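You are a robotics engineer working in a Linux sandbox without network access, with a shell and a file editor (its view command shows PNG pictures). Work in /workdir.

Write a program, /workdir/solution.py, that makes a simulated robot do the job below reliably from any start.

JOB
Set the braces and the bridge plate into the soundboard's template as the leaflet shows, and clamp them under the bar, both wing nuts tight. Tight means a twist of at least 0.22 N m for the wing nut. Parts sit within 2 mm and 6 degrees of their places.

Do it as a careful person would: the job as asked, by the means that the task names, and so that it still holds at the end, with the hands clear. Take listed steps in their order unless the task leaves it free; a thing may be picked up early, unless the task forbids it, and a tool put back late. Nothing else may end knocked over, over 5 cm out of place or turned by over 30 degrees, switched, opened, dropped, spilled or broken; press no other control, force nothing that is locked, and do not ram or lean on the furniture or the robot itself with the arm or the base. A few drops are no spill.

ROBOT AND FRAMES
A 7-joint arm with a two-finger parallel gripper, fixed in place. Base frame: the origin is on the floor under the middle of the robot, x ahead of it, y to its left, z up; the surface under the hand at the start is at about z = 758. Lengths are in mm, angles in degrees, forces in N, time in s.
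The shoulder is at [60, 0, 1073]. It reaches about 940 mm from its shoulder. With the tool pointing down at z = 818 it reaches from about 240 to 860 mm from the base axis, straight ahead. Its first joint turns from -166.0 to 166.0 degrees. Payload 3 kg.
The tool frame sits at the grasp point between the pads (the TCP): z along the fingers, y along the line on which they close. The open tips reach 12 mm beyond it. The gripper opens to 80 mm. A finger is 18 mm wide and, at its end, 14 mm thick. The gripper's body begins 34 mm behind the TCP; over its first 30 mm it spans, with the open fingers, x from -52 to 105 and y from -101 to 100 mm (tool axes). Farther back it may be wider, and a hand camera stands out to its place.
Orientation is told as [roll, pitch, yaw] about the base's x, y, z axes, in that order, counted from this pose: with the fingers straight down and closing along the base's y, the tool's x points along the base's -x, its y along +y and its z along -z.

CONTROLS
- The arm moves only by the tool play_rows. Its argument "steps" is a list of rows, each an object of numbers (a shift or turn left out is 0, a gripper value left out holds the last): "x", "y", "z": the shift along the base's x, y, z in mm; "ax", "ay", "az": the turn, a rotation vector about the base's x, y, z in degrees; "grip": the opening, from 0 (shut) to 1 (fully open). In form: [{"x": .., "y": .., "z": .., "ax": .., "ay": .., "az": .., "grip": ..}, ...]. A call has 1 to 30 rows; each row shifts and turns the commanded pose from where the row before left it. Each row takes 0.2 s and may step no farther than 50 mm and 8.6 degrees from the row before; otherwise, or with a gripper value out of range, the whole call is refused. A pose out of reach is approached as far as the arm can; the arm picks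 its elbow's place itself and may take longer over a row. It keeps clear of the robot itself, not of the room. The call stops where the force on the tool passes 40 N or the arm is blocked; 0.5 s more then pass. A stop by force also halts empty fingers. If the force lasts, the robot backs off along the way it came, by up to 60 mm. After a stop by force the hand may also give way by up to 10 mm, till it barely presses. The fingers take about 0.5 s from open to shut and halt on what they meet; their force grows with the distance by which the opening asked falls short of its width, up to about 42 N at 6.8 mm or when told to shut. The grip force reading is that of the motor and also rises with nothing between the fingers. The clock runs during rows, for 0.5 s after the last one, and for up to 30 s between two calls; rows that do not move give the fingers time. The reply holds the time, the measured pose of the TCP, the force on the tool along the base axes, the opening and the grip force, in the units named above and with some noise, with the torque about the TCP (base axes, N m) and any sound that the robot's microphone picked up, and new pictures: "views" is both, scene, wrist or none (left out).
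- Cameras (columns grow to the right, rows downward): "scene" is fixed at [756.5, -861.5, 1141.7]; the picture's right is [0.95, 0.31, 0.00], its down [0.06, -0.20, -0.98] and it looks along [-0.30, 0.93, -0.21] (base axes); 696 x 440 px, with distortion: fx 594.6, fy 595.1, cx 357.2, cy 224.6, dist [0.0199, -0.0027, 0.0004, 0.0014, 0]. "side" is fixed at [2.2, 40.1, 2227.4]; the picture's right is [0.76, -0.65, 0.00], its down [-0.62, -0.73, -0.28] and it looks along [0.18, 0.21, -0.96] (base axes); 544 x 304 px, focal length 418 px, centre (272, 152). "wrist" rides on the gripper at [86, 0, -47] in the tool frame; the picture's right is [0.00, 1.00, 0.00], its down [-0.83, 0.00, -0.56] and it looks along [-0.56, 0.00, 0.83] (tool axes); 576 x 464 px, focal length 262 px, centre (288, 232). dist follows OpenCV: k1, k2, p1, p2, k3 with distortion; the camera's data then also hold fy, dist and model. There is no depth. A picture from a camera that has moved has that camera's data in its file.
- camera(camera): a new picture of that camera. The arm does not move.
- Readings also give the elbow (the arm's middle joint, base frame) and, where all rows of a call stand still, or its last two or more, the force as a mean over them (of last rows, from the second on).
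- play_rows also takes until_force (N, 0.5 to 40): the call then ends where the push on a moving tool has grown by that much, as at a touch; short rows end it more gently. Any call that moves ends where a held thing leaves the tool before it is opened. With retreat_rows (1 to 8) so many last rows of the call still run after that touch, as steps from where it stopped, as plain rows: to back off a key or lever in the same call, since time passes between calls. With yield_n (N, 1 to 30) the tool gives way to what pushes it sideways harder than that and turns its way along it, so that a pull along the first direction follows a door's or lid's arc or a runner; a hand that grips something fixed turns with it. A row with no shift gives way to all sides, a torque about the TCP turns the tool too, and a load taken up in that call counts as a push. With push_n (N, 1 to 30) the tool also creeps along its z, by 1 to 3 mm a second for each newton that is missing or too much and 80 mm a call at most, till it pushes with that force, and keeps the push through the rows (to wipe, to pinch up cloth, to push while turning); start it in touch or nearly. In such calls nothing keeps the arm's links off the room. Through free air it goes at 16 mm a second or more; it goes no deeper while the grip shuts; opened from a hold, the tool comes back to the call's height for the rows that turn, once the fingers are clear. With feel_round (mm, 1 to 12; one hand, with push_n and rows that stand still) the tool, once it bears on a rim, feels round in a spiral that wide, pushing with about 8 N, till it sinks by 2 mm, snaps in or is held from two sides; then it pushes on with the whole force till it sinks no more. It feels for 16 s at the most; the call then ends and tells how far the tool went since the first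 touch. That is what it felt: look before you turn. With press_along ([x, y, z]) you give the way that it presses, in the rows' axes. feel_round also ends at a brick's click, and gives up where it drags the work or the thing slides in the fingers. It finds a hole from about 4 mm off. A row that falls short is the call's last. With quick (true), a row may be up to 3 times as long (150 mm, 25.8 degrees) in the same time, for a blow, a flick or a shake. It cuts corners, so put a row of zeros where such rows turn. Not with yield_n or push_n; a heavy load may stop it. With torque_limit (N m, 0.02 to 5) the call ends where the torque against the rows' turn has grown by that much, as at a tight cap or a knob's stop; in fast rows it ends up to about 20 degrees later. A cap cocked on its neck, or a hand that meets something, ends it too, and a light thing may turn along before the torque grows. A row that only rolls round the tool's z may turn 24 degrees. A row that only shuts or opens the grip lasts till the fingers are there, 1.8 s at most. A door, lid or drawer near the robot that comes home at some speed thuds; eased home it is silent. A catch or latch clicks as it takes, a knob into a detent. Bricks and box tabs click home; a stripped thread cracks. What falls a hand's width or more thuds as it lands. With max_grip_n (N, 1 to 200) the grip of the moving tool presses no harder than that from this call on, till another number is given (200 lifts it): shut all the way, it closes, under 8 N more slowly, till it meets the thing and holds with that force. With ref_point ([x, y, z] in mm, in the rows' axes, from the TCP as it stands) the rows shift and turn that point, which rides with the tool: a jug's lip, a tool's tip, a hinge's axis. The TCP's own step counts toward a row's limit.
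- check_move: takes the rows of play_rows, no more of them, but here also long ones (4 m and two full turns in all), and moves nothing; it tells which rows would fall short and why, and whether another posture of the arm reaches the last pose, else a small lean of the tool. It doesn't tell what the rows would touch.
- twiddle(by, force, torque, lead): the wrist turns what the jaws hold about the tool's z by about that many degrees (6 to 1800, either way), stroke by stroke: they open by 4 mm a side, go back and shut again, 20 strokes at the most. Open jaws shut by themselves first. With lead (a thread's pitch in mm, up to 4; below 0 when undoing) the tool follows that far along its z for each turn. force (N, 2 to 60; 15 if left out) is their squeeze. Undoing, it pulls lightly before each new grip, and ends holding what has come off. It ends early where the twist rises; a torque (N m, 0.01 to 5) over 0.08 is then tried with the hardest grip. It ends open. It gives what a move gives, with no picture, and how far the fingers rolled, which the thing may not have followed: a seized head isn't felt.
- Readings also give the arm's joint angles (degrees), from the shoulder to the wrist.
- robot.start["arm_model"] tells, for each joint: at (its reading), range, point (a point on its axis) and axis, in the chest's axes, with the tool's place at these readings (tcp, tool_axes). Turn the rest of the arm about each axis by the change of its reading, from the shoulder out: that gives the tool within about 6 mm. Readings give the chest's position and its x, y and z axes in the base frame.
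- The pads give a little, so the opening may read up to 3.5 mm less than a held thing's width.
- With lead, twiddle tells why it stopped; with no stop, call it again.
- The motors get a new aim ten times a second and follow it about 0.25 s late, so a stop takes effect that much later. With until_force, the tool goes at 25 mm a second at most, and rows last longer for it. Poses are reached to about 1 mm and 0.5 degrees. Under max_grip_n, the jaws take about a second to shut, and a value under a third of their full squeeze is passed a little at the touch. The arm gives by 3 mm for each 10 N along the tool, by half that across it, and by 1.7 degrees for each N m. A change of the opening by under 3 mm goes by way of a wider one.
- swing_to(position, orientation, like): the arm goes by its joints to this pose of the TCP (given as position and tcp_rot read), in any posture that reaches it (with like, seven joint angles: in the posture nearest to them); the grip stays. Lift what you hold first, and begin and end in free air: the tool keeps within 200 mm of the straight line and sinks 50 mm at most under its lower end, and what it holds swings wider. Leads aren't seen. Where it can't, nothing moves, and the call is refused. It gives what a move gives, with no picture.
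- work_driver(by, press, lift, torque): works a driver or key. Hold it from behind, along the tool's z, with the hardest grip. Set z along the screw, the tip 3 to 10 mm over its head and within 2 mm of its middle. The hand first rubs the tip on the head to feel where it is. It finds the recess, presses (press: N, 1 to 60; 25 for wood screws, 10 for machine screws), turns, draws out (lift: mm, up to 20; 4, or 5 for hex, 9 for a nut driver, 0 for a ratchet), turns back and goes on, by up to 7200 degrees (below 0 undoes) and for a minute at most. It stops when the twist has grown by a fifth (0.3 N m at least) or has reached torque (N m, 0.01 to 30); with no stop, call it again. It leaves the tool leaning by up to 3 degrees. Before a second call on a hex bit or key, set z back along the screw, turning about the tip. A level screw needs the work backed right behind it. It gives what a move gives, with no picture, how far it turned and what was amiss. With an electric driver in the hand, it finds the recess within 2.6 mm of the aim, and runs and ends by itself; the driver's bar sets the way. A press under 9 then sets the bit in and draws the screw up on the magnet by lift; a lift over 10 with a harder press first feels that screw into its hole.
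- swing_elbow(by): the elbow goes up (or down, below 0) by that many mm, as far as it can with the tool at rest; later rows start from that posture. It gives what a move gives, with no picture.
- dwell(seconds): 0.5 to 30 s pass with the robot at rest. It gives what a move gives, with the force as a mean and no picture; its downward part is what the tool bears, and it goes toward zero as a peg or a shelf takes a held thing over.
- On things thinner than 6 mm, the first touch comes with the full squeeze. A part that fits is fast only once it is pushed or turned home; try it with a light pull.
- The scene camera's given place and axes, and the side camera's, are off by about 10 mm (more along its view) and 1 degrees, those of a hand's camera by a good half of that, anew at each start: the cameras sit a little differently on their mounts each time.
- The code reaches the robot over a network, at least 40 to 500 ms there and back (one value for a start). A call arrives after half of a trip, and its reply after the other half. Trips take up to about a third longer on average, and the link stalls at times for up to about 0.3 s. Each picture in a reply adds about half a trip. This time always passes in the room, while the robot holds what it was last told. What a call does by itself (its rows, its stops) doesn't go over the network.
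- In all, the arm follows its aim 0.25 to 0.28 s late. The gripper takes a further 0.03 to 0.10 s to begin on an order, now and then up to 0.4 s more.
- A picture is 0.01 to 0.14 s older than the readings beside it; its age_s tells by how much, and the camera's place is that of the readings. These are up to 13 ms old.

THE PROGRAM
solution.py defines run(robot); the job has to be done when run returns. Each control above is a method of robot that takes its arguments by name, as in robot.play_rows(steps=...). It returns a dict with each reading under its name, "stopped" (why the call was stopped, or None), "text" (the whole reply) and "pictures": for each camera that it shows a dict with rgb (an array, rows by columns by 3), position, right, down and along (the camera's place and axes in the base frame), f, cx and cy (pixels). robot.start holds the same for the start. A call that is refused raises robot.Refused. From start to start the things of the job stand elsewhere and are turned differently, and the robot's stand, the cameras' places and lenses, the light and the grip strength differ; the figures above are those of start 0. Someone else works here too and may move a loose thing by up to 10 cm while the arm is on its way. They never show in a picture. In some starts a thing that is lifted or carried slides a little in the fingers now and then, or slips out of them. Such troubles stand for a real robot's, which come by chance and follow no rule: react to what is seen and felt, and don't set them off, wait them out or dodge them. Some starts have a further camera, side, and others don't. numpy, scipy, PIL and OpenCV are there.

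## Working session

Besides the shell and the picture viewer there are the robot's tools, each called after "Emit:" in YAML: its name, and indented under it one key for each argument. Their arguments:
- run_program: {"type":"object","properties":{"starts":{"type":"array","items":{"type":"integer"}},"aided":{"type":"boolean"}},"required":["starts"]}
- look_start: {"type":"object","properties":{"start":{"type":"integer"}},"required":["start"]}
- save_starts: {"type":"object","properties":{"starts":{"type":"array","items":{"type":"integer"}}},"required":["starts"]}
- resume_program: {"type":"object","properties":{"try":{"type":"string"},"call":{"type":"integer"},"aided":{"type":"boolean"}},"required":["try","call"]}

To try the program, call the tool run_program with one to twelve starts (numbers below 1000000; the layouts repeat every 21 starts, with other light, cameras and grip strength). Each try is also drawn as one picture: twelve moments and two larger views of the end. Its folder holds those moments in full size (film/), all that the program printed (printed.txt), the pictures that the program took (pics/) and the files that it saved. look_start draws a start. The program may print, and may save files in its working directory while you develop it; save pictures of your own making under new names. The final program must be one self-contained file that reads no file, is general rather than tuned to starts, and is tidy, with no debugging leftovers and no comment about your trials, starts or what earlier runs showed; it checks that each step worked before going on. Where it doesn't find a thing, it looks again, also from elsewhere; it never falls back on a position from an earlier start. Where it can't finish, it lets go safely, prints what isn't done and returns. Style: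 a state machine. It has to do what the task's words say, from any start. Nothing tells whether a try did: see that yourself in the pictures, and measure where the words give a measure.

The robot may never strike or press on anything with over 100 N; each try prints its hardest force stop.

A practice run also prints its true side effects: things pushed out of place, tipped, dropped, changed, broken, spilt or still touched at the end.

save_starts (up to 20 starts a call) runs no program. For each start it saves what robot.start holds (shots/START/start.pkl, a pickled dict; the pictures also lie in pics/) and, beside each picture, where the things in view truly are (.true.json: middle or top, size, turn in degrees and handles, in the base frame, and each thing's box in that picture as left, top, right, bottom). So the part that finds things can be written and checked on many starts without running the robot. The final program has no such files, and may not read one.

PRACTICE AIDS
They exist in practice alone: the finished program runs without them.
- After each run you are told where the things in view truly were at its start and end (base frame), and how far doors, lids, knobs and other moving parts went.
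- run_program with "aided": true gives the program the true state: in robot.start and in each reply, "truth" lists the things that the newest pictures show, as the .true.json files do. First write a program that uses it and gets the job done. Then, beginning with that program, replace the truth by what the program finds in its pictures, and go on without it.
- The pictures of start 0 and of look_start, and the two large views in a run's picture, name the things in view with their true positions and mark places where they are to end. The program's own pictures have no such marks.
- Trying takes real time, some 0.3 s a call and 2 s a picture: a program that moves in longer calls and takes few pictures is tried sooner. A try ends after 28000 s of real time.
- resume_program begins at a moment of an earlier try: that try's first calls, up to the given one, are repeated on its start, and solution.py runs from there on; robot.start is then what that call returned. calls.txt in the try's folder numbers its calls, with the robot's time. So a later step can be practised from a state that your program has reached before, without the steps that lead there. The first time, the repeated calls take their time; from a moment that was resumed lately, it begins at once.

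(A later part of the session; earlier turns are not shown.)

```bash
cd /workdir && cat dev/src/40_plan.py
```

```text
# ---------------------------------------------------------------------------- planning

WORK_AREA = (620.0, 350.0)
CLUTTER_HEIGHT = 30.0
MAX_STRETCH = 708.0
MAX_WRIST_TURN = 140.0
RELEASE_SLACK = 2.5
OVERHANG = 1.5
EASY = 12               # the cost under which a grasp needs no preparing
# The gripper's body, the box on its one side, the camera on its other, and the wrist.
BODY_POINTS = np.concatenate([
    *(lattice((-x, x), (-y, y), (z, z), 8)
      for x, y, z in ((19, 96, -34), (23, 102, -43), (27, 102, -65), (32, 102, -100))),
    lattice((-53, -28), (-19, 19), (-84, -43), 9),
    *(lattice((x, x), (-19, 19), (z, z), 8) for x, z in (
        (40, -78), (55, -70), (68, -60), (78, -53), (88, -46), (98, -56), (108, -68), (92, -86))),
    *(at_height(circle(58, 12), z) for z in (-110, -180, -260))])


@cache
def finger_points(gap):
    """Points on the tips and the outer faces of the fingers."""
    points = []
    for z, inner, outer, half in FINGER_LEVELS[:3]:
        points.append(lattice((-half, half), (gap / 2 + inner, gap / 2 + outer), (z, z), 2.5))
    points.append(lattice((-10, 10), (gap / 2 + 2, gap / 2 + 22), (-16, -16), 4))
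    points = np.concatenate(points)
    return np.r_[points, points * (1, -1, 1)]


def within_reach(tool, shoulder):
    return (stretch(tool, shoulder) < MAX_STRETCH and norm((tool[:3, 3] - shoulder)[:2]) > 230 and
            abs(wrist_turn(tool, shoulder)) < MAX_WRIST_TURN and wrist_place(tool, shoulder)[2] > 115)


def strain(tool, shoulder):
    """A cost for poses near the limits of the arm."""
    return (max(stretch(tool, shoulder) - 660, 0) / 6 +
            max(abs(wrist_turn(tool, shoulder)) - 110, 0) / 10)


class Bench:
    """What is known to stand where."""

    def __init__(self, views):
        free = carve(views, 0)[0]
        wall, front = np.argmax(free.sum(0) > 60), np.argmax(free.sum(1) > 200)
        right, back = (WORK_AREA - MAP_ORIGIN).astype(int)
        leaflet = find_leaflet(free)
        self.surface = np.zeros(MAP_SHAPE, bool)
        self.surface[front + 3:, wall + 3:] = True
        stand = apply(leaflet, lattice((-212, 212), (0, 200), (0, 0), 500))
        self.surface &= ~footprint([FIXTURE[0].corners, stand], 2)
        self.region = self.surface.copy()
        self.region[back:] = self.region[:, right:] = False
        self.fixed = np.zeros(MAP_SHAPE, np.float32)
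        self.fixed[:, :wall] = 2000
        for depth in range(0, 140, 3):
            step = apply(leaflet, lattice((-214, 214), (depth, 200), (0, 0), 500))
            self.fixed[footprint([step])] = (depth + 3) / LEAFLET_SLOPE
        for solid in FIXTURE:
            self.fixed[footprint([solid.corners])] = solid.corners[:, 2].max()
        for polygon, height in ((TEMPLATE, TEMPLATE_TOP), (SOUND_HOLE, BOARD_TOP)):
            cv2.fillPoly(self.fixed, [np.round(polygon - MAP_ORIGIN).astype(np.int32)], height)
        self.loose, self.seated, self.rests = [], [], []
        self.clutter = np.zeros(MAP_SHAPE, bool)

    def update(self, views, wanted):
        """Replaces the loose things by those that the views show."""
        self.loose = find_things(views, wanted, self.region)
        for thing in self.loose:
            if thing.kind is PLATE and thing.pose[2, 3] > REST.height / 2:
                self.rests = [Thing(REST, raised(thing.pose, -REST.height))]
        known = footprint([c for thing in self.loose + self.rests for c in thing.corners], 9)
        self.clutter = grown(grown(carve(views, 3)[1] & self.surface & ~known, -2), 3)

    def add(self, thing):
        self.loose.append(thing)
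        self.clutter &= ~footprint(thing.corners, 16)

    def leads(self):
        """Trails for a part that is missing: through unknown things, and all over the board."""
        count, _, stats, centres = cv2.connectedComponentsWithStats(np.uint8(self.clutter & self.region))
        yaws = range(0, 180, 10)
        trails = [[pose(*centres[i] + MAP_ORIGIN, 0, yaw) for yaw in yaws]
                  for i in range(1, count) if stats[i, 4] > 150]
        return trails + [[pose(*point, yaw) for point in lattice((x, x + 100), (y, y + 120), (24, 24), 25)
                          for yaw in yaws] for x in (-230, -110, 10, 130) for y in (-130, 10)]

    def floor(self, thing):
        """The map of where a thing may be slid to."""
        level = self.surface if thing.pose[2, 3] < 5 else self.fixed == TEMPLATE_TOP
        return level | footprint(thing.corners, 4)

    def terrain(self, without=None):
        """The heights of all that is known."""
        heights = self.fixed.copy()
        for thing in self.loose + self.seated + self.rests:
            for solid, corners in zip(thing.kind.solids, thing.corners) if thing is not without else ():
                cells = footprint([corners])
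                places = at_height(np.argwhere(cells)[:, ::-1] + MAP_ORIGIN, 0)
                tops = [(apply(thing.pose, face[0]) - places) @ normal / normal[2] for face, normal
                        in zip(solid.faces, solid.normals @ thing.pose[:3, :3].T) if normal[2] > 0.5]
                heights[cells] = np.maximum(heights[cells], np.min(tops, axis=0))
        return heights

    def room(self, without=None):
        return Room(np.maximum(self.terrain(without), np.float32(CLUTTER_HEIGHT) * self.clutter))


class Room:
    """A height map for keeping the hand clear."""

    def __init__(self, heights):
        self.heights, self.padded = heights, {}

    def headroom(self, points, margin):
        """How high the lowest of some points is above what lies within a margin of it."""
        if margin not in self.padded:
            kernel = cv2.getStructuringElement(cv2.MORPH_ELLIPSE, (2 * margin + 1,) * 2)
            self.padded[margin] = cv2.dilate(self.heights, kernel)
        return np.min(points[:, 2] - sample(self.padded[margin], points[:, :2] - MAP_ORIGIN))

    def admits(self, tool, fingers, margin):
        return (self.headroom(apply(tool, fingers), margin) > 0.3 and
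                self.headroom(apply(tool, BODY_POINTS), margin + 2) > 2)


def wrist_turn(tool, shoulder):
    """How far the wrist is turned from the middle of its range."""
    return wrap(heading_and_lean(tool)[0] - bearing(tool[:3, 3] - shoulder) - 45)


def wrist_place(tool, shoulder):
    """Where the wrist is when the arm holds this pose with the least stretch."""
    behind = tool[:3, 3] - 207 * tool[:3, 2]
    inward = shoulder - behind
    inward -= inward @ tool[:3, 2] * tool[:3, 2]
    return behind + 88 * inward / norm(inward)


def stretch(tool, shoulder):
    return norm(wrist_place(tool, shoulder) - shoulder)


def drawn_in(tool, shoulder, room=None):
    """A pose for looking, moved toward the robot until it is within reach and clear."""
    for _ in range(30):
        if stretch(tool, shoulder) < MAX_STRETCH - 3 and (
                room is None or room.admits(tool, finger_points(FULL_GAP), 10)):
            break
        back = (shoulder - tool[:3, 3])[:2]
        tool = pose(*back / norm(back) * 10, 3) @ tool
    return tool


def line(start, goal, pace=45.0):
    """A straight path with at most that many mm from pose to pose."""
    step = step_between(start, goal)
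    count = int(max(norm(step[:3]) / pace, norm(step[3:]) / 8)) + 1
    return [stepped(start, step * k / count) for k in range(1, count + 1)]


def screw(start, axis, angle, sink, pace):
    """A clockwise turn about a vertical axis, with at most that many degrees from pose to pose."""
    count = int(np.ceil(abs(angle) / pace))
    return [pose(*axis, -sink * k / count, -angle * k / count) @ pose(*-axis) @ start
            for k in range(1, count + 1)]


def arc(start, goal, shoulder, inward=0.0, pace=45.0):
    """A path that swings round the shoulder and keeps the wrist within its range."""
    def polar(tool):
        offset = tool[:3, 3] - shoulder
        return np.r_[norm(offset[:2]), bearing(offset), offset[2], wrist_turn(tool, shoulder),
                     heading_and_lean(tool)[1]]

    def cartesian(share):
        radius, azimuth, z, turn, *lean = first + share * change
        radius -= inward * np.sin(np.pi * share)
        place = shoulder + apply(pose(z=z, yaw=azimuth), (radius, 0, 0))
        return stepped(hand_pose(*place, azimuth + turn + 45), np.r_[0, 0, 0, lean])

    first, change = polar(start), polar(goal) - polar(start)
    change[1] = wrap(change[1])
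    sweep = np.radians(change[1]) * max(first[0], first[0] + change[0])
    length = norm([abs(change[0]) + np.pi * inward, sweep, change[2]])
    turn = np.hypot(change[1] + change[3], norm(change[4:]))
    count = int(max(length, 6 * turn) / pace) + 1
    return [cartesian(k / count) for k in range(1, count + 1)]


def plan_route(start, goal, room, shoulder, points, pace):
    """The lowest clear way up, across and down for some points of the tool frame."""
    low, high = sorted((start[2, 3], goal[2, 3]))
    options = product((0, 12, 25, 40, 60, 90, 130, 180, 240), (0, 60, 130, 200))
    for lift, inward in sorted(options, key=lambda option: option[0] + option[1] / 2):
        ends = [raised(end, max(min(high, 80) + lift - end[2, 3], 0)) for end in (start, goal)]
        fine = arc(*ends, shoulder, inward, 12)
        margin = [min(10, 1 + min(k, len(fine) - 1 - k)) for k in range(len(fine))]
        if all(norm((tool[:3, 3] - shoulder)[:2]) > 220 and room.headroom(apply(tool, points), m) > 7
               for tool, m in zip(fine, margin)):
            return (line(start, ends[0], pace) + [ends[0]] + arc(*ends, shoulder, inward, pace) +
                    [ends[1]] + line(ends[1], goal, pace))
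    raise Trouble('no clear way is found')


def way_round_board(start, stud):
    """Places over the level bench by which a nut gets to a stud; a fall does least harm there."""
    side = np.sign(stud[0])
    if norm(start, np.inf) < 225 and abs(start[1]) < 142:
        return []
    front = [(x, -185) for x in side * np.array([-265, 0, 265]) if side * x > side * start[0]]
    return np.array([*front * bool(side * start[0] < 225 and (start[1] < 142 or side * start[0] < 0)),
                     (side * 265, 0)])


def last_stretch(trail, end):
    """The poses of a trail that led up to a pose on it. A fall is noticed about that late."""
    distances = np.array([norm(step_between(place, end)) for place in trail])
    return [place for place, distance in zip(trail[:distances.argmin()], distances) if distance < 110] + [end]


# The tool's pose in a part's frame, and what lies between the pads there.
Hold = namedtuple('Hold', 'tool width cost')


@dataclass
class Grasp:
    """A hold, the opening to come with, and where the part goes: to its seat, or aside first."""
    hold: np.ndarray
    width: float
    gap: float
    seat: np.ndarray
    cost: float
    aside: bool = False


def end_holds(kind):
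    """Ways to grip a toppled nut or finger brace by its ends, with the lowest corners of the pads.

    The hand leans toward the part's top, so that leaning the other way turns the part upright.
    """
    ways = []
    for lean, way in product(range(0, 49, 4), (1, -1)):
        tool = hand_pose(0, 0, 0.5, 90 - 90 * way, way * lean) @ pose(way * PAD_HALF_WIDTH, 0, -TIP)
        if kind.tilt:
            ways.append(Hold(pose(np.interp(lean, (0, 16, 48), (13, 7.5, 5.5))) @ tool, kind.width, lean / 16))
        elif lean >= 32:
            corner = pose(0, 5.5 - kind.width / 2, kind.height - BRACE_END, 90)
            ways.append(Hold(corner @ tool, kind.length, (48 - lean) / 8))
    return sorted(ways, key=lambda way: way.cost)


def holds_at(places, tips):
    """Holds at some places (x, y, skew, width, height, cost), with the fingertips at some heights."""
    ways = []
    for (x, y, skew, width, height, cost), tip, way, pitch in product(places, tips, (1, -1), range(-40, 41, 8)):
        slant = abs(np.sin(np.radians(pitch)))
        depth = height - tip - 0.5 * PAD_HALF_WIDTH * slant
        if depth >= 2.8:
            tool = hand_pose(x, y, tip + PAD_HALF_WIDTH * slant, 90 - 90 * way + skew, pitch) @ pose(z=-TIP)
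            ways.append(Hold(tool, width, cost + abs(pitch) / 4 + max(8 - depth, 0)))
    return sorted(ways, key=lambda way: way.cost)


def offsets(limit):
    return np.arange(-(limit // 5), limit // 5 + 1) * 5


@cache
def holds(kind):
    """Ways to grip a part across its width so that its pose in the hand is known, the best first."""
    if kind.toppled_from in (NUT, FINGER):
        return end_holds(kind)
    limit, tips, skews = kind.length / 2 - 12, (5.5, 10.5), (0,)
    if kind is NUT:
        limit, tips, skews = 0, (2,), (0, -14, 14, -28, 28)
    elif kind is PLATE:
        limit, tips = 10, (2,)
    elif kind is CLAMP:
        limit = 45
    elif kind.toppled_from:
        limit, tips = kind.length / 2 - taper(kind.length) - 4, (2,)
    # Gripped far from its notch, the blue brace pivots in the fingers and jams at the crossing.
    best_x, weight = {CLAMP: (0, 0.3), BLUE: (10, 0.2)}.get(kind, (0, 0.06))
    return holds_at([(x, 0, skew, kind.width, kind.top(abs(x) + 5), abs(x - best_x) * weight + abs(skew) / 7)
                     for x, skew in product(offsets(limit), skews)
                     if not (kind.mark and abs(x - NOTCH_X) < 12)], tips)


@cache
def rough_holds(kind):
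    """Ways to get a brace out of a tight place: high up, where it tapers, or by its ends."""
    if kind.colour != 'spruce':
        return holds(kind)
    standing = kind.toppled_from or kind
    width_at = (lambda x: kind.width) if kind.width == standing.width else standing.top
    places = [(x, (width_at(abs(x) - 5) - kind.width) / 2, 0, width_at(abs(x) - 5), kind.top(abs(x) + 5),
               abs(x) / 30) for x in offsets(kind.length / 2 - 8)]
    if kind.length < FULL_GAP:
        end = kind.length / 2
        places.append((0, (width_at(end) - kind.width) / 2, 90, kind.length, kind.top(end), 1))
    return holds_at(places, (2, 4.5, 7, 10))


def plan_grasp(thing, seats, room, shoulder, limit=np.inf, ways=holds):
    """The best grasp under a cost that suits both where a part lies and one of its seats."""
    kind, stance, best = thing.kind, thing.stance, None
    margins = {5: 0, 3: 2, 2: 6, 1: 14}
    roll = abs(thing.pose[2, 1]) if abs(thing.pose[2, 1]) > 0.1 and kind.colour != 'steel' else 0
    bulge, sag = kind.height * roll, kind.width / 2 * roll
    for hold, width, cost in ways(kind):
        if cost >= limit:
            break
        gaps = {margin: round(width + bulge) + 2 * margin + 2 for margin in margins}
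        lift = np.clip(0.5 + sag - room.headroom(apply(stance @ hold, finger_points(gaps[1])), 1), 0, 2)
        hold, cost = raised(hold, lift - sag), cost + 2 * lift
        tool = stance @ hold
        if not (room.admits(tool, finger_points(gaps[1]), 1) and within_reach(tool, shoulder)):
            continue
        margin = next(m for m in margins if room.admits(tool, finger_points(gaps[m]), m))
        cost += margins[margin] + strain(tool, shoulder)
        for seat in seats:
            if cost >= limit:
                break
            there = raised(seat @ hold, 2 if kind is PLATE else 0)
            fingers = finger_points(round(width) + 2 * RELEASE_SLACK)
            spare = next((m for m in margins if room.admits(there, fingers, m)), None)
            if spare and within_reach(there, shoulder):
                total = cost + margins[spare] / 2 + strain(there, shoulder)
                if total < limit:
                    best = Grasp(hold, width, gaps[margin], seat, total, bool(kind.toppled_from))
                    limit = total
    return best


def clearings(kind, room):
    """Poses in which a part lies free on the bench."""
    ways = [pose(x, y, 0, yaw) for x, y, yaw in product((-320, 320, -400, 400), (-40, -90, -140), (0, 180, 90, 270))]
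    places = [Thing(kind, way).underside for way in ways]
    return [way for way, points in zip(ways, places) if points[:, 1].min() > -190 and room.headroom(points, 20) > -1]


def plan_detour(thing, stopovers, room, shoulder, limit=np.inf):
    """A grasp under a cost by which a part is only moved to a stopover, to be gripped anew."""
    grasp = plan_grasp(thing, stopovers, room, shoulder, limit - EASY / 2, rough_holds)
    return grasp and replace(grasp, cost=grasp.cost + EASY / 2, aside=True)


def landing(kind, ledge):
    """The brace on its foot, as it comes down from a ledge."""
    return Thing(kind.toppled_from, ledge @ pose(0, -9, -BOARD_TOP))


def ledges(kind, seats, room, shoulder):
    """Poses in which a toppled brace juts out over the board's edge, its foot outward.

    Let go there, it tips off and makes a quarter turn on its way down to the bench.
    """
    length, width = BOARD_SIZE
    ways = [pose(yaw=yaw) @ pose(x, -across / 2 - OVERHANG, BOARD_TOP)
            for yaw, (along, across) in zip(range(0, 360, 90), [(length, width), (width, length)] * 2)
            for x in np.linspace(15 - along / 2, along / 2 - 15, 7)]
    strip = lattice((-kind.length / 2 - 5, kind.length / 2 + 5), (-25, -4), (1 - BOARD_TOP,) * 2, 4)
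    clear = [way for way in ways if room.headroom(apply(way, strip), 3) > 0 and
             room.headroom(Thing(kind, way).underside, 3) > -1]
    return [way for way in clear if plan_grasp(landing(kind, way), seats, room, shoulder, EASY)] or clear


def footings(thing, room, shoulder):
    """Poses in which a toppled nut or finger brace is turned back up, on an end of the board.

    There the hand can lean far. A nut rights itself if it is let go nearly upright.
    """
    kind = thing.kind
    if kind.toppled_from is FINGER:
        turn = raised(set_down(kind.solids, pose(roll=90)), 11)
        return [pose(side * (220 - kind.height), y, BOARD_TOP, 90 * side) @ turn
                for side in (-1, 1) for y in (-80, 80)]
    for tilt in (5, 15, 25):
        turn = set_down(kind.solids, pose(pitch=tilt - kind.tilt))
        ways = [pose(side * 193, y, BOARD_TOP, 90 + 90 * side + yaw) @ turn
                for side in (-1, 1) for y in (-90, 90) for yaw in (-30, 0, 30)]
        if plan_grasp(thing, ways, room, shoulder, EASY):
            break
    return ways


def goals_for(thing, seats, room, shoulder):
    """Where a part goes next: to its seat, or first to where it gets back on its foot."""
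    if thing.kind.toppled_from in (NUT, FINGER):
        return footings(thing, room, shoulder)
    return ledges(thing.kind, seats, room, shoulder) if thing.kind.toppled_from else seats


@dataclass
class Slide:
    """A way to slide a part: the fingers pinch it, press on its top, or rake it along from one side.

    It holds the tool's first pose and the directions to go in, both in the part's frame. A rake
    goes some way (the play) before the part has turned to it (by the skew) and moves along.
    """
    hold: np.ndarray
    gap: float
    angles: tuple
    play: float = 0.0
    skew: float = 0.0
    may_topple: bool = False
    pinch: bool = False


def pinches():
    """Ways to drag a nut by the ends of both wings, or by the faces of one."""
    ends = [(hand_pose(0, y, 10, heading + skew), 46)
            for y, skew in ((0, 0), (0, -14), (0, 14), (-4, 0), (4, 0)) for heading in (90, -90)]
    faces = [(hand_pose(x, 0, 8, heading), 12) for x in (-20, 20) for heading in (0, 180)]
    return [Slide(tips @ pose(pitch=pitch) @ pose(z=-TIP), gap, tuple(range(0, 360, 15)), pinch=True)
            for pitch in (0, -12, 12) for tips, gap in ends + faces]


@cache
def rakes(kind):
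    """Ways to push on a part's flank with the sides of both fingers, the best first.

    A tall part tilts until it lies against fingers that lean over it.
    """
    gap = float(np.clip(kind.length - 46, 4, 70))
    ways = []
    for x, side, skew, way, lean in product(
            (0, -gap / 3, gap / 3), (90, -90), (0, -12, 12, -24, 24), (1, -1), range(0, 33, 8)):
        play = (6 + (gap / 2 + 14 + abs(x)) * abs(np.tan(np.radians(skew))) +
                (kind.height - 2) * np.tan(np.radians(lean)))
        tool = (pose(yaw=skew) @ pose(x, yaw=side) @
                hand_pose(1 - play - kind.width / 2, 0, 2.5, 90 - 90 * way, way * lean) @
                pose(way * PAD_HALF_WIDTH, 0, -TIP))
        topples = np.tan(np.radians(lean)) > 0.65 * kind.width / kind.height
        ways.append((abs(x) / 4 + lean + abs(skew), Slide(tool, gap, (side + skew,), play, skew, topples)))
    return [slide for _, slide in sorted(ways, key=lambda way: way[0])]


@cache
def presses(kind):
    """Ways to press on a part with the fingertips, the best first.

    A tall part tips over unless it goes mostly along its length.
    """
    angles = tuple(angle for angle in np.arange(28) * 90 / 7
                   if abs(np.sin(np.radians(angle))) <= 0.9 * kind.width / kind.height)
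    flat = max(kind.length / 2 - taper(kind.length) - 10, 0)
    leans = [(0, 0), *((pitch, 0) for pitch in (-10, 10, -20, 20, -30, 30)),
             *((0, roll) for roll in (-8, 8, -16, 16))]
    ways = []
    for x, y, heading, (pitch, roll) in product({0, -flat, flat}, (0, -4, 4, -8, 8), range(0, 360, 30), leans):
        if not (y and (pitch or roll)):
            lowest = pose(8 * np.sign(pitch), 12 * np.sign(roll), -TIP)
            tool = hand_pose(x, y, kind.height, heading, pitch, roll) @ lowest
            ways.append((abs(x) / 20 + abs(y) / 2 + abs(pitch) / 2 + abs(roll), Slide(tool, 0, angles)))
    return [slide for _, slide in sorted(ways, key=lambda way: way[0])]


def plan_slide(thing, room, floor, shoulder, merit):
    """A short slide over the floor (a map) to a place that has some merit, or None.

    Returns the slide, the tool's shift and the part's new pose.
    """
    def shift(angle, distance):
        return pose(*apply(pose(yaw=bearing(thing.pose[:3, 0]) + angle), (distance, 0, 0)))

    def admitted(slide, angle=0, distance=0):
        tools = (shift(angle, d) @ stance @ slide.hold for d in np.arange(distance, -10, -10).clip(0))
        return all(within_reach(tool, shoulder) and room.admits(tool, finger_points(slide.gap), margin)
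                   for tool in tools)

    stance, every = thing.stance, rakes(thing.kind)
    safe = [slide for slide in every if not slide.may_topple]
    square = [slide for slide in safe if not slide.skew]
    from_above = pinches() if thing.kind is NUT else presses(thing.kind)
    for slides, margin in ((square, 3), (safe, 3), (from_above, 3), (every, 3), (from_above, 1)):
        slides = [slide for slide in slides if admitted(slide)]
        ways = {(angle, slide.skew) for slide in slides for angle in slide.angles}
        for distance in range(15, 140, 10):
            found = []
            for angle, skew in sorted(ways):
                moved = Thing(thing.kind, shift(angle, distance) @ stance @ pose(yaw=skew))
                points = moved.underside
                if (room.headroom(points, min(distance // 10, 3)) < -4 or
                        not sample(floor, points[:, :2] - MAP_ORIGIN).all()):
                    ways.remove((angle, skew))
                    continue
                slide = next((slide for slide in slides if angle in slide.angles and
                              admitted(slide, angle, distance + slide.play)), None)
                value = slide and merit(moved)
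                if value:
                    found.append((value, slide, shift(angle, distance + slide.play), moved.pose))
            if found:
                return max(found, key=lambda way: way[0])[1:]
    return None
```

```bash
cd /workdir && cat dev/src/50_arm.py; cat dev/build.py; ls dev; cat dev/fs.sh dev/fl.sh; ls dev/tails 2>/dev/null
```

```text
# ---------------------------------------------------------------------------- the arm

FELL_SHORT = 'out of reach, approached as far as the arm can'


class Arm:
    """Moves the tool to poses in the board frame and takes pictures."""

    def __init__(self, robot):
        self.robot = robot
        self.reading = robot.start
        # The stated mount may lie ahead of the nominal one, along the camera's view.
        nominal = self.read_pose() @ NOMINAL_MOUNT
        ahead = (robot.start['pictures']['wrist']['position'][2] - nominal[2, 3]) / nominal[2, 2]
        self.stated_mount = NOMINAL_MOUNT @ pose(z=ahead)
        self.board, self.mount = np.eye(4), self.stated_mount
        self.bias = np.zeros(6)
        self.first_view = self.view_of(robot.start)
        self.aim = self.tool
        model = robot.start['arm_model']
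        self.shoulder_in_base = np.add(robot.start['chest position'], model['point'][0])

    def read_pose(self):
        return hand_pose(*self.reading['position'], *self.reading['tcp_rot'][::-1])

    @property
    def tool(self):
        """The measured pose of the tool, in agreement with the camera's poses."""
        return inv(self.board) @ stepped(self.read_pose(), self.bias)

    @property
    def shoulder(self):
        return apply(inv(self.board), self.shoulder_in_base)

    @property
    def gap(self):
        return self.reading['finger_gap']

    @property
    def force(self):
        """The force on the tool in the board's axes."""
        return self.board[:3, :3].T @ self.reading.get('mean force', self.reading['contact_force'])

    def adopt(self, board, mount):
        self.aim = inv(board) @ self.board @ self.aim
        self.board, self.mount = board, mount

    def view_of(self, reply):
        view = View(reply['pictures']['wrist'], self.gap, self.stated_mount, self.board, self.mount)
        self.bias = step_between(self.read_pose(), view.tool_in_base)
        return view

    def look(self):
        """Lets the arm come to rest and takes a picture."""
        self.play([self.aim], views='wrist')
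        return self.view_of(self.reading)

    def rows(self, path, gaps=None):
        rows = []
        for i, (start, end) in enumerate(zip([self.aim, *path], path)):
            step = step_between(self.board @ start, self.board @ end)
            rows.append(dict(zip(('x', 'y', 'z', 'ax', 'ay', 'az'), map(float, step))))
            if gaps is not None and i < len(gaps) and gaps[i] is not None:
                rows[-1]['grip'] = float(np.clip(gaps[i] / FULL_GAP, 0, 1))
        return rows

    def play(self, path, gaps=None, **options):
        """Goes through poses, one in each row. Returns why it stopped early, or None."""
        rows = self.rows(path, gaps)
        for first in range(0, len(rows), 30):
            self.reading = self.robot.play_rows(steps=rows[first:first + 30], **options)
            stopped = self.reading['stopped'] or self.reading.get(FELL_SHORT)
            if stopped:
                self.aim = self.tool
                if 'left the tool' in stopped:
                    raise Trouble('the part has left the hand')
                return stopped
        self.aim = self.tool if 'push_n' in options else path[-1]
        return None

    def follow(self, path, gaps=None, **options):
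        stopped = self.play(path, gaps, **options)
        if stopped:
            raise Trouble(f'the arm was stopped ({stopped})')

    def raise_elbow(self):
        """Left alone, the elbow drifts to one side until the first joint runs out of travel."""
        if abs(self.reading['joint angles'][2]) > 20:
            self.reading = self.robot.swing_elbow(by=300)
            self.aim = self.tool

    def unwind(self, place):
        """Takes an arm that is wound up back to its plain posture, at a place high in the air."""
        if abs(self.reading['joint angles'][2]) > 70:
            high = raised(self.aim, max(place[2, 3] - self.aim[2, 3], 0))
            self.play(line(self.aim, high) + arc(high, place, self.shoulder))
            position, orientation = self.reading['position'], self.reading['tcp_rot']
            like = [bearing(position - self.shoulder_in_base), 10, 0, 110, 0, 60, -45]
            with suppress(self.robot.Refused):
                self.reading = self.robot.swing_to(position=position, orientation=orientation, like=like)
            self.aim = self.tool

    def set_gap(self, gap):
        self.follow([self.aim], [gap])

    def grip(self, force):
        self.follow([self.aim], [0], max_grip_n=force)

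    def rise(self, height):
        self.follow(line(self.aim, raised(self.aim, height), 15))

    def correct(self, goal, tolerance):
        """Makes up for the error with which the free arm has come to rest at a goal."""
        for bound in tolerance * np.array([1, 2, 3]):
            error = step_between(self.tool, goal)
            if norm(error[:3]) < bound and norm(error[3:]) < bound / 2:
                return
            self.aim = self.tool
            if self.play([*line(self.aim, goal, 3), goal], until_force=5):
                return

    def lower(self, z, force, pace=1.5):
        """Goes straight down to a height. Tells whether it touched something on the way."""
        goal = raised(self.aim, z - self.tool[2, 3])
        return self.play(line(self.aim, goal, pace), until_force=force) is not None

    def press(self, path, force, **options):
        """Goes through poses while pushing straight down. Returns why it stopped early, or None."""
        return self.play(path, push_n=force, press_along=[0, 0, -1], **options)

    def twist(self):
        """The torque against a clockwise turn, as a mean of some readings."""
        torques = []
        for _ in range(3):
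            self.follow([self.aim])
            torques.append(self.reading['torque'][2])
        return np.mean(torques)


import glob,sys
src=''.join(open(f).read() for f in sorted(glob.glob('/workdir/dev/src/*.py')))
open('/workdir/dev/sol.py','w').write(src)
for t in sys.argv[1:]: src+='\n'+open(f'/workdir/dev/tail_{t}.py').read()
open('/workdir/solution.py','w').write(src)
a.py
b.py
ba8.pkl
base.py
build.py
c.py
crop.py
d.py
e.py
ed.py
f.py
fitgeo.py
fl.sh
fs.sh
g.py
geo.py
h.py
health.py
i.py
init.pkl
j.py
k.py
l.py
lay.py
lg.sh
load.py
m.py
m_scene_0.png
m_scene_1.png
m_scene_2.png
m_side_0.png
m_side_1.png
m_side_2.png
m_wrist_0.png
m_wrist_1.png
m_wrist_2.png
mk13.py
mont.py
n.py
nl.sh
o.py
p.py
pair.py
q.py
r.py
s.py
show.py
show2.py
show3.py
show4.py
sol.py
src
src_ctx3
src_ctx6
src_ctx7
src_ctx8
src_ctx9
t.png
t2.png
tail_lib.py
tail_log.py
tail_p.py
tail_s.py
tail_stop.py
tail_survey.py
tail_x1.py
tail_x10.py
tail_x11.py
tail_x12.py
tail_x13.py
tail_x14.py
tail_x2.py
tail_x3.py
tail_x4.py
tail_x5.py
tail_x6.py
tail_x6b.py
tail_x7.py
tail_x8.py
tail_x9.py
tile.py
u.py
v.py
w.py
#!/bin/bash
# very short fumble log
/workdir/dev/fl.sh $1 | python3 -c "
import sys,re
out=''
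for l in sys.stdin:
    l=l.strip()
    if l.startswith('FUMBLE'): out+='\nFUMBLE '
    elif l.startswith('->'):
        n=[round(float(x)) for x in re.findall(r'-?\d+\.?\d*',l)[:6]]; m=re.search(r'\] ([A-Z +-]*)([0-9.]+) p(\d+)',l)
        out+=f'>({n[0]},{n[1]},{n[2]} r{n[3]}) {m[1]}{m[2]} p{m[3]} '
    elif l.startswith('part'):
        m=re.search(r'(\d+), \((\d+\.\d)\)\)',l); out+=f'c{round(float(m[2]))} ' if m else 'nograsp '
    elif re.match('put_aside|slide|inspect|SURVEY|press_home',l): out+=l.split()[0][:5]+' '
    elif re.match('seat|cross',l): out+='SEAT-'+l.split()[1][:4]+' '
    elif l.startswith('TROUBLE'): out+='!'+l[8:50]+'! '
print(out)"
#!/bin/bash
awk '/^search/{s=1} /^survey/{s=0; print "SURVEY"} {if ($0 ~ /trace/ && !s) next; print}' $(ls -d /workdir/runs/$1* | head -1)/log.txt | grep -E "SURVEY|FUMBLE|trace|TROUBLE|part \[|^put_aside|^seat|^slide|^inspect|^press_home|^cross|cross/lower|put_aside/lower" | sed -e 's/trace .* from.*->/->/; s/np.float64//; s/array//g; s/  */ /g; s/slide False cpu [0-9]*//; s/pics \[\([0-9]*\).*/p\1/; s/play put_aside.lower {.until_force.: [0-9.]*}//; s/ F \[.*//; s/ cpu.*//' | cut -c1-150
```

```bash
cd /workdir && ls -d runs/04[5-8]*; cat dev/tail_log.py; grep -n -E "inspect|fit inspect|TROUBLE|fit search|trace" runs/048*34*/log.txt | cut -c1-220 | tail -60
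```

```text
runs/045_start33
runs/045_start38
runs/045_start41
runs/046_start34
runs/046_start47
runs/047_start34
runs/047_start47
runs/048_start34
runs/048_start47

import pickle,time,sys,inspect
np.set_printoptions(precision=2,suppress=True,linewidth=250)
_LOG=open('log.txt','w'); _FITS=[]; _SHOTS=[]; _J={}
def _log(*a): print(*a,file=_LOG,flush=True)
def _who():
    return '/'.join(f.function for f in inspect.stack(0)[2:7][::-1] if f.function not in('run','_play','_fit','follow','<module>','_state','<listcomp>'))
_fit0=fit
def _fit(thing,views,slack,*a,**k):
    out=_fit0(thing,views,slack,*a,**k); who=_who()
    if 'find_' not in who and 'trace' not in who:
        _log('   fit',who,thing.kind.name[:12],step_between(np.eye(4),inv(thing.pose)@out[0].pose),round(out[1],2),'pics',[v.index for v in views])
        _FITS.append((who,thing.kind.name+'~'*postures(thing.kind.toppled_from or thing.kind).index(thing.kind),thing.pose.copy(),out[0].pose.copy(),out[1],[v.index for v in views]))
    return out
fit=_fit
_trace0=trace
def trace(kind,trail,views,terrain):
    th,s=_trace0(kind,trail,views,terrain); j=_J['job']
    _log('   trace',kind.name[:12],'from',trail[0][:3,3],'to',trail[-1][:3,3],round(bearing(trail[-1][:3,0])),'->',th.pose[:3,3],Rotation.from_matrix(th.pose[:3,:3]).as_euler('xyz',degrees=True),(('','ON WINGS','SIDE+','SIDE-') if kind is NUT else ('','LYING','ON BACK'))[postures(kind).index(th.kind)],round(s,2),'pics',[v.index for v in views])
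    _FITS.append(('trace',kind.name+'~'*postures(kind).index(th.kind),trail[-1],th.pose.copy(),s,[v.index for v in views],trail,[(x.kind.name,x.pose.copy()) for x in j.bench.loose+j.bench.seated]))
    return th,s
_view0=Arm.view_of
def _view(self,reply):
    v=_view0(self,reply); v.index=len(_SHOTS)
    shot=dict(reply['pictures']['wrist']); shot['rgb']=cv2.imencode('.png',np.ascontiguousarray(shot['rgb']))[1]
    _SHOTS.append((shot,self.gap,_J.get('state'))); return v
Arm.view_of=_view
_play0=Arm.play
def _play(self,path,gaps=None,**o):
    try: st=_play0(self,path,gaps,**o)
    except Exception as e:
        _log('   EXC',_who(),e,'at',self.tool[:3,3],'gap',self.gap,'t',self.reading['clock'],self.reading['stopped']); raise
    if st or (set(o)-{'views'}):
        j=_J['job']; ref=j.grasp.seat@j.hold if j.hold is not None and j.grasp and _J['state'] in('seat','start_nut','press_home','cross') else path[-1]
        _log('   play',_who(),{k:v for k,v in o.items()},(st or '').split(';')[0].replace('the force on the tool changed by as much as was asked','TOUCH')[8:90],step_between(ref,self.tool),'F',self.force,'T',self.reading['torque'],'gap',self.gap)
    if 'sound' in self.reading['text']: _log('   SOUND',[l for l in self.reading['text'].split('\n') if 'sound' in l])
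    return st
Arm.play=_play
def _wrap_state(name):
    f=getattr(Job,name)
    def _state(self):
        _J['state']=name; _J['job']=self; t=time.process_time()
        _log(name,self.steps[0][0].name if self.steps else '','t',self.arm.reading['clock'],'pic',len(_SHOTS))
        try: nxt=f(self)
        except Exception as e: _log('  TROUBLE',e); raise
        finally:
            pickle.dump(dict(shots=_SHOTS,fits=_FITS,board=self.arm.board,mount=self.arm.mount,stated=self.arm.stated_mount,shoulder=self.arm.shoulder),open('log.pkl','wb'))
        if name=='survey':
            _log('   loose',[(x.kind.name[:6],*np.round(x.pose[:3,3]).astype(int).tolist(),round(bearing(x.pose[:3,0]))) for x in self.bench.loose],'cpu',round(time.process_time()-t))
            _FITS.append(('bench',[(x.kind.name,x.pose.copy()) for x in self.bench.loose],[(x.kind.name,x.pose.copy()) for x in self.bench.seated],[k.name for k,_ in self.steps],len(_SHOTS)))
        if name=='choose' and nxt in(self.take,self.slide_clear):
            g=self.grasp; _log('   part',self.part.pose[:3,3],round(bearing(self.part.pose[:3,0])),'grasp',g and (g.hold[:3,3],round(heading_and_lean(g.hold)[0]),heading_and_lean(g.hold)[1][:2],g.gap,round(g.cost,1)),'slide',nxt==self.slide_clear and (self.slide[0].play,self.slide[0].skew,heading_and_lean(self.slide[0].hold)[1][:2],self.slide[1][:2,3]),'cpu',round(time.process_time()-t))
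        return nxt
    _state.__name__=name; setattr(Job,name,_state)
for _n in ('find_board calibrate survey choose slide_clear take carry seat check_seated start_nut run_nut_down recover finish inspect put_aside search press_home cross').split():
    if hasattr(Job,_n): _wrap_state(_n)
_JLOG=open('joints.txt','w')
_play1=Arm.play
def _play(self,path,gaps=None,**o):
    try: return _play1(self,path,gaps,**o)
    finally: print(self.reading['clock'],_J.get('state'),self.reading['joint angles'],self.reading['elbow'],self.reading['position'],self.reading['tcp_rot'][2],*[v for k,v in self.reading.items() if 'out of reach' in k],file=_JLOG,flush=True)
Arm.play=_play
559:  TROUBLE the finger brace does not go into its place
563:   trace finger brace from [-321.52  -43.31   -0.79] to [-321.52  -43.31   -0.79] 2 -> [-321.11  -43.24   -0.29] [ 0.08 -0.46  1.84]  0.92 pics [182, 183, 184]
565:inspect finger brace t 1757.9 pic 185
566:   fit inspect finger brace [ 0.61  0.57 -1.1   1.3  -0.4   0.19] 0.85 pics [186, 185]
567:   fit inspect finger brace [ 0.2  -0.27 -0.44 -0.07  0.2  -0.25] 0.91 pics [186, 185, 187]
568:   fit inspect short tone b [ 0.15  0.3  -0.1  -0.85  0.08  0.12] 0.92 pics [185, 186, 187]
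569:   fit inspect long tone ba [-0.04 -0.2  -0.13 -0.33  0.07  0.01] 0.92 pics [186, 185, 187]
570:   fit inspect blue-marked  [-0.32 -0.13 -0.4   1.62  0.04  0.02] 0.89 pics [186, 185, 187]
571:   fit inspect red-marked c [-0.53  0.06 -0.22  1.15  0.03  0.15] 0.86 pics [185, 186, 188, 187]
572:   fit inspect bridge plate [ 0.64  0.32 -0.04 -1.05  0.3  -0.2 ] 0.95 pics [186, 185, 187]
594:  TROUBLE the finger brace does not go into its place
598:   trace finger brace from [-319.22  -45.     -0.19] to [-319.22  -45.     -0.19] 3 -> [-319.33  -44.85   -0.4 ] [ 0.01 -0.18  3.07]  0.89 pics [190, 191, 192]
600:inspect finger brace t 1887.7 pic 193
601:   fit inspect finger brace [ 0.42  0.04 -0.54  1.04 -2.14 -0.47] 0.83 pics [194, 193]
602:   fit inspect finger brace [ 0.26 -0.44 -0.42 -0.08  0.08 -0.21] 0.91 pics [194, 193, 195]
603:   fit inspect short tone b [ 0.32  0.23  0.12 -1.1   0.09  0.13] 0.91 pics [193, 194, 195]
604:   fit inspect long tone ba [ 0.12 -0.29  0.02 -0.34  0.04  0.02] 0.92 pics [194, 193, 195]
605:   fit inspect blue-marked  [-0.3  -0.24 -0.67  1.63 -0.06 -0.02] 0.88 pics [194, 193, 195]
606:   fit inspect red-marked c [-0.67 -0.13 -0.05  0.47  0.09  0.18] 0.86 pics [193, 194, 196, 195]
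607:   fit inspect bridge plate [ 0.81  0.22  0.15 -1.    0.11 -0.11] 0.95 pics [194, 193, 195]
630:  TROUBLE the finger brace does not go into its place
634:   trace finger brace from [-319.45  -47.15   -0.5 ] to [-319.45  -47.15   -0.5 ] 4 -> [-319.49  -47.38   -0.59] [-0.2  -0.02  4.27]  0.94 pics [198, 199, 200]
636:inspect finger brace t 2019.4 pic 201
637:   fit inspect finger brace [ 0.27 -0.02 -0.32  0.89 -2.55 -0.66] 0.86 pics [202, 201]
638:   fit inspect finger brace [ 0.3  -0.41 -0.9   0.07 -0.4  -0.21] 0.91 pics [202, 201, 203]
639:   fit inspect short tone b [ 0.18  0.06 -0.58 -0.91  0.14  0.07] 0.92 pics [201, 202, 203]
640:   fit inspect long tone ba [-0.06 -0.46 -0.66 -0.51  0.05  0.04] 0.92 pics [202, 201, 203]
641:   fit inspect blue-marked  [-0.24 -0.13 -0.97  1.84  0.04  0.04] 0.86 pics [202, 201, 203]
642:   fit inspect red-marked c [-0.58  0.04 -0.29  0.95  0.08  0.18] 0.87 pics [201, 202, 204, 203]
643:   fit inspect bridge plate [ 0.64  0.21 -0.49 -0.86  0.16 -0.16] 0.95 pics [202, 201, 203]
666:  TROUBLE the finger brace does not go into its place
670:   trace finger brace from [-318.75  -48.8    -0.79] to [-318.75  -48.8    -0.79] 5 -> [-318.64  -49.     -0.61] [-0.09 -0.13  5.02]  0.94 pics [206, 207, 208]
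672:inspect finger brace t 2148.4 pic 209
673:   fit inspect finger brace [ 0.38  0.45 -1.36  1.12 -0.56  0.26] 0.87 pics [210, 209]
674:   fit inspect finger brace [ 0.22 -0.34 -0.54  0.15 -0.19 -0.19] 0.91 pics [210, 209, 211]
675:   fit inspect short tone b [ 0.25  0.23 -0.22 -0.76  0.1   0.13] 0.92 pics [209, 210, 211]
676:   fit inspect long tone ba [ 0.05 -0.32 -0.3  -0.33  0.06  0.04] 0.92 pics [210, 209, 211]
677:   fit inspect blue-marked  [-0.34 -0.33 -0.56  1.75  0.04  0.06] 0.88 pics [210, 209, 211]
678:   fit inspect red-marked c [-0.64  0.04 -0.23  0.81  0.06  0.18] 0.86 pics [209, 210, 212, 211]
679:   fit inspect bridge plate [ 0.48  0.22 -0.2  -0.89  0.1  -0.05] 0.95 pics [210, 209, 211]
702:  TROUBLE the finger brace does not go into its place
706:   trace finger brace from [-319.09  -51.84   -0.41] to [-319.09  -51.84   -0.41] 6 -> [-318.98  -51.45   -0.57] [ 0.06 -0.01  6.4 ]  0.92 pics [214, 215, 216]
708:inspect finger brace t 2277.8 pic 217
709:   fit inspect finger brace [-0.18 -0.35  1.15  2.27  0.23  0.43] 0.81 pics [218, 217]
710:   fit inspect finger brace [ 0.24 -0.49 -0.77 -0.28 -0.04 -0.17] 0.91 pics [218, 217, 219]
711:   fit inspect short tone b [ 0.2   0.22 -0.22 -0.8   0.05  0.12] 0.91 pics [217, 218, 219]
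712:   fit inspect long tone ba [ 0.01 -0.35 -0.32 -0.45  0.05  0.03] 0.92 pics [218, 217, 219]
713:   fit inspect blue-marked  [-0.23 -0.14 -0.95  1.79  0.    0.01] 0.87 pics [218, 217, 219]
714:   fit inspect red-marked c [-0.59 -0.05 -0.34  0.84  0.07  0.16] 0.85 pics [217, 218, 220, 219]
715:   fit inspect bridge plate [ 0.62  0.2  -0.22 -0.96  0.   -0.14] 0.94 pics [218, 217, 219]
736:  TROUBLE the finger brace does not go into its place
740:   trace finger brace from [-319.36  -53.75   -0.47] to [-319.36  -53.75   -0.47] 7 -> [-318.5   -53.47   -0.3 ] [   0.09    0.07 -172.93]  0.94 pics [222, 223, 224]
742:inspect finger brace t 2407.1 pic 225
743:   fit inspect finger brace [ 0.24 -0.18 -0.02  1.25 -2.37 -0.26] 0.81 pics [226, 225]
744:   fit inspect finger brace [ 0.27 -0.36 -0.71 -0.22  0.08 -0.17] 0.91 pics [226, 225, 227]
745:   fit inspect short tone b [ 0.27  0.38 -0.11 -0.85  0.04  0.12] 0.92 pics [225, 226, 227]
746:   fit inspect long tone ba [ 0.06 -0.22 -0.23 -0.42  0.05  0.03] 0.92 pics [226, 225, 227]
747:   fit inspect blue-marked  [-0.29 -0.12 -0.84  1.66 -0.02  0.02] 0.87 pics [226, 225, 227]
748:   fit inspect red-marked c [-0.57 -0.   -0.17  1.11  0.08  0.17] 0.83 pics [225, 226, 228, 227]
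749:   fit inspect bridge plate [ 0.67  0.31 -0.12 -1.21 -0.   -0.11] 0.95 pics [226, 225, 227]
```

```bash
cd /workdir && sed -n 440,566p runs/048_start34/log.txt | cut -c1-230 | grep -v "^   play" 
```

```text
   trace finger brace from [-2.44 64.43 20.5 ] to [-2.44 64.43 20.5 ] 45 -> [-2.29 63.98 20.33] [ 0.17  0.19 45.17]  0.9 pics [151, 152, 153]
   fit search finger brace [-0.21 -0.42 -0.17  0.18  0.19  0.16] 0.9 pics [151, 152, 153]
choose finger brace t 1335.5 pic 154
choose finger brace t 1335.5 pic 154
   part [-23.38 -86.53  23.74] -46 grasp (array([ 0. ,  0. , 22.5]), 180, array([0., 0.]), 19, np.float64(11.6)) slide False cpu 0
take finger brace t 1335.5 pic 154
   fit take/hover finger brace [ 0.29  0.07  0.   -0.    0.   -0.13] 0.88 pics [154]
carry finger brace t 1352.9 pic 155
put_aside finger brace t 1358.3 pic 155
search finger brace t 1365.8 pic 155
   trace finger brace from [-319.73  -40.04    0.44] to [-319.73  -40.04    0.44] 0 -> [-320.49  -39.95   -0.6 ] [0.2  0.01 0.01]  0.96 pics [155, 156, 157]
choose finger brace t 1375.0 pic 158
inspect finger brace t 1375.0 pic 158
   fit inspect finger brace [-1.62 -1.22  2.    0.93  2.12  0.66] 0.83 pics [159, 161]
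   fit inspect finger brace [ 0.19 -0.56 -0.76 -0.42  0.05 -0.31] 0.92 pics [159, 158, 160]
   fit inspect finger brace [-0.66 -0.61  1.22  1.15 -2.12 -0.68] 0.81 pics [159, 158]
   fit inspect short tone b [ 0.23  0.01 -0.37 -1.05  0.15  0.1 ] 0.92 pics [158, 159, 160]
   fit inspect long tone ba [ 0.01 -0.49 -0.51 -0.43  0.1   0.02] 0.92 pics [159, 158, 160]
   fit inspect blue-marked  [ 0.59  0.5  -0.78  1.56  0.08  0.06] 0.88 pics [159, 158, 160]
   fit inspect red-marked c [ 0.11 -0.26 -0.52  0.75  0.05  0.07] 0.86 pics [158, 159, 161, 160]
   fit inspect bridge plate [ 0.67  0.05 -0.52 -1.49  0.35 -0.25] 0.94 pics [159, 158, 160]
search finger brace t 1393.9 pic 162
   trace finger brace from [-30.7  92.7  20.5] to [-30.7  92.7  20.5] 45 -> [-2.42 63.92 20.51] [-0.51  0.05 45.33]  0.91 pics [162, 163, 164]
   fit search finger brace [ 0.46  0.16 -0.19 -0.45  0.08  0.32] 0.91 pics [162, 163, 164]
choose finger brace t 1407.0 pic 165
choose finger brace t 1407.0 pic 165
   part [-320.49  -39.95   -0.6 ] 0 grasp (array([ 0. ,  0. , 17.7]), 180, array([0., 0.]), 19, np.float64(0.5)) slide False cpu 0
take finger brace t 1407.0 pic 165
   fit take/hover finger brace [-0.14  0.17  0.    0.   -0.    0.2 ] 0.88 pics [165]
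carry finger brace t 1423.3 pic 166
seat finger brace t 1429.5 pic 166
  TROUBLE the finger brace does not go into its place
recover finger brace t 1493.8 pic 166
search finger brace t 1506.9 pic 166
   trace finger brace from [-319.8   -40.96   -0.9 ] to [-319.8   -40.96   -0.9 ] 1 -> [-319.68  -41.34   -0.67] [-0.02 -0.17  1.46]  0.92 pics [166, 167, 168]
choose finger brace t 1516.7 pic 169
inspect finger brace t 1516.7 pic 169
   fit inspect finger brace [ 0.04  0.2  -0.37  1.38  0.68  0.36] 0.85 pics [170, 169]
   fit inspect finger brace [ 0.2  -0.22 -0.69  0.01  0.26 -0.22] 0.92 pics [170, 169, 171]
   fit inspect short tone b [ 0.09  0.21 -0.52 -0.87  0.16  0.08] 0.91 pics [169, 170, 171]
   fit inspect long tone ba [-0.08 -0.24 -0.52 -0.33  0.08  0.03] 0.92 pics [170, 169, 171]
   fit inspect blue-marked  [ 0.55  0.66 -0.4   1.93  0.08  0.08] 0.91 pics [170, 169, 171]
   fit inspect red-marked c [ 0.25 -0.21 -0.49  1.2  -0.01  0.04] 0.84 pics [169, 170, 172, 171]
   fit inspect bridge plate [ 0.59  0.36 -0.4  -0.78  0.4  -0.22] 0.95 pics [170, 169, 171]
choose finger brace t 1535.4 pic 173
   part [-319.68  -41.34   -0.67] 1 grasp (array([ 0. ,  0. , 17.7]), 180, array([0., 0.]), 19, np.float64(0.5)) slide False cpu 0
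take finger brace t 1535.4 pic 173
   fit take/hover finger brace [ 0.05  0.28 -0.   -0.   -0.   -0.47] 0.88 pics [173]
carry finger brace t 1550.7 pic 174
seat finger brace t 1557.1 pic 174
  TROUBLE the finger brace does not go into its place
recover finger brace t 1615.0 pic 174
search finger brace t 1628.0 pic 174
   trace finger brace from [-320.49  -41.97   -0.87] to [-320.49  -41.97   -0.87] 0 -> [-320.63  -42.12   -0.69] [-0.2  -0.03  0.39]  0.94 pics [174, 175, 176]
choose finger brace t 1637.5 pic 177
inspect finger brace t 1637.5 pic 177
   fit inspect finger brace [ 0.72  0.61 -1.32  1.33  0.89  0.58] 0.85 pics [178, 177]
   fit inspect finger brace [ 0.29 -0.42 -0.81 -0.36 -0.22 -0.16] 0.91 pics [178, 177, 179]
   fit inspect short tone b [ 0.12  0.13 -0.41 -1.01  0.14  0.07] 0.93 pics [177, 178, 179]
   fit inspect long tone ba [-0.08 -0.35 -0.44 -0.45  0.06  0.04] 0.92 pics [178, 177, 179]
   fit inspect blue-marked  [ 0.63  0.84 -0.88  1.8  -0.03 -0.02] 0.9 pics [178, 177, 179]
   fit inspect red-marked c [ 0.24 -0.26 -0.19  0.99  0.09  0.07] 0.85 pics [177, 178, 180, 179]
   fit inspect bridge plate [ 0.67  0.23 -0.29 -1.02  0.23 -0.22] 0.95 pics [178, 177, 179]
choose finger brace t 1656.4 pic 181
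   part [-320.63  -42.12   -0.69] 0 grasp (array([ 0. ,  0. , 17.7]), 180, array([0., 0.]), 19, np.float64(0.5)) slide False cpu 0
take finger brace t 1656.4 pic 181
   fit take/hover finger brace [-0.49  0.28 -0.   -0.    0.   -0.14] 0.88 pics [181]
carry finger brace t 1669.5 pic 182
seat finger brace t 1675.8 pic 182
  TROUBLE the finger brace does not go into its place
recover finger brace t 1735.3 pic 182
search finger brace t 1748.3 pic 182
   trace finger brace from [-321.52  -43.31   -0.79] to [-321.52  -43.31   -0.79] 2 -> [-321.11  -43.24   -0.29] [ 0.08 -0.46  1.84]  0.92 pics [182, 183, 184]
choose finger brace t 1757.9 pic 185
inspect finger brace t 1757.9 pic 185
   fit inspect finger brace [ 0.61  0.57 -1.1   1.3  -0.4   0.19] 0.85 pics [186, 185]
```

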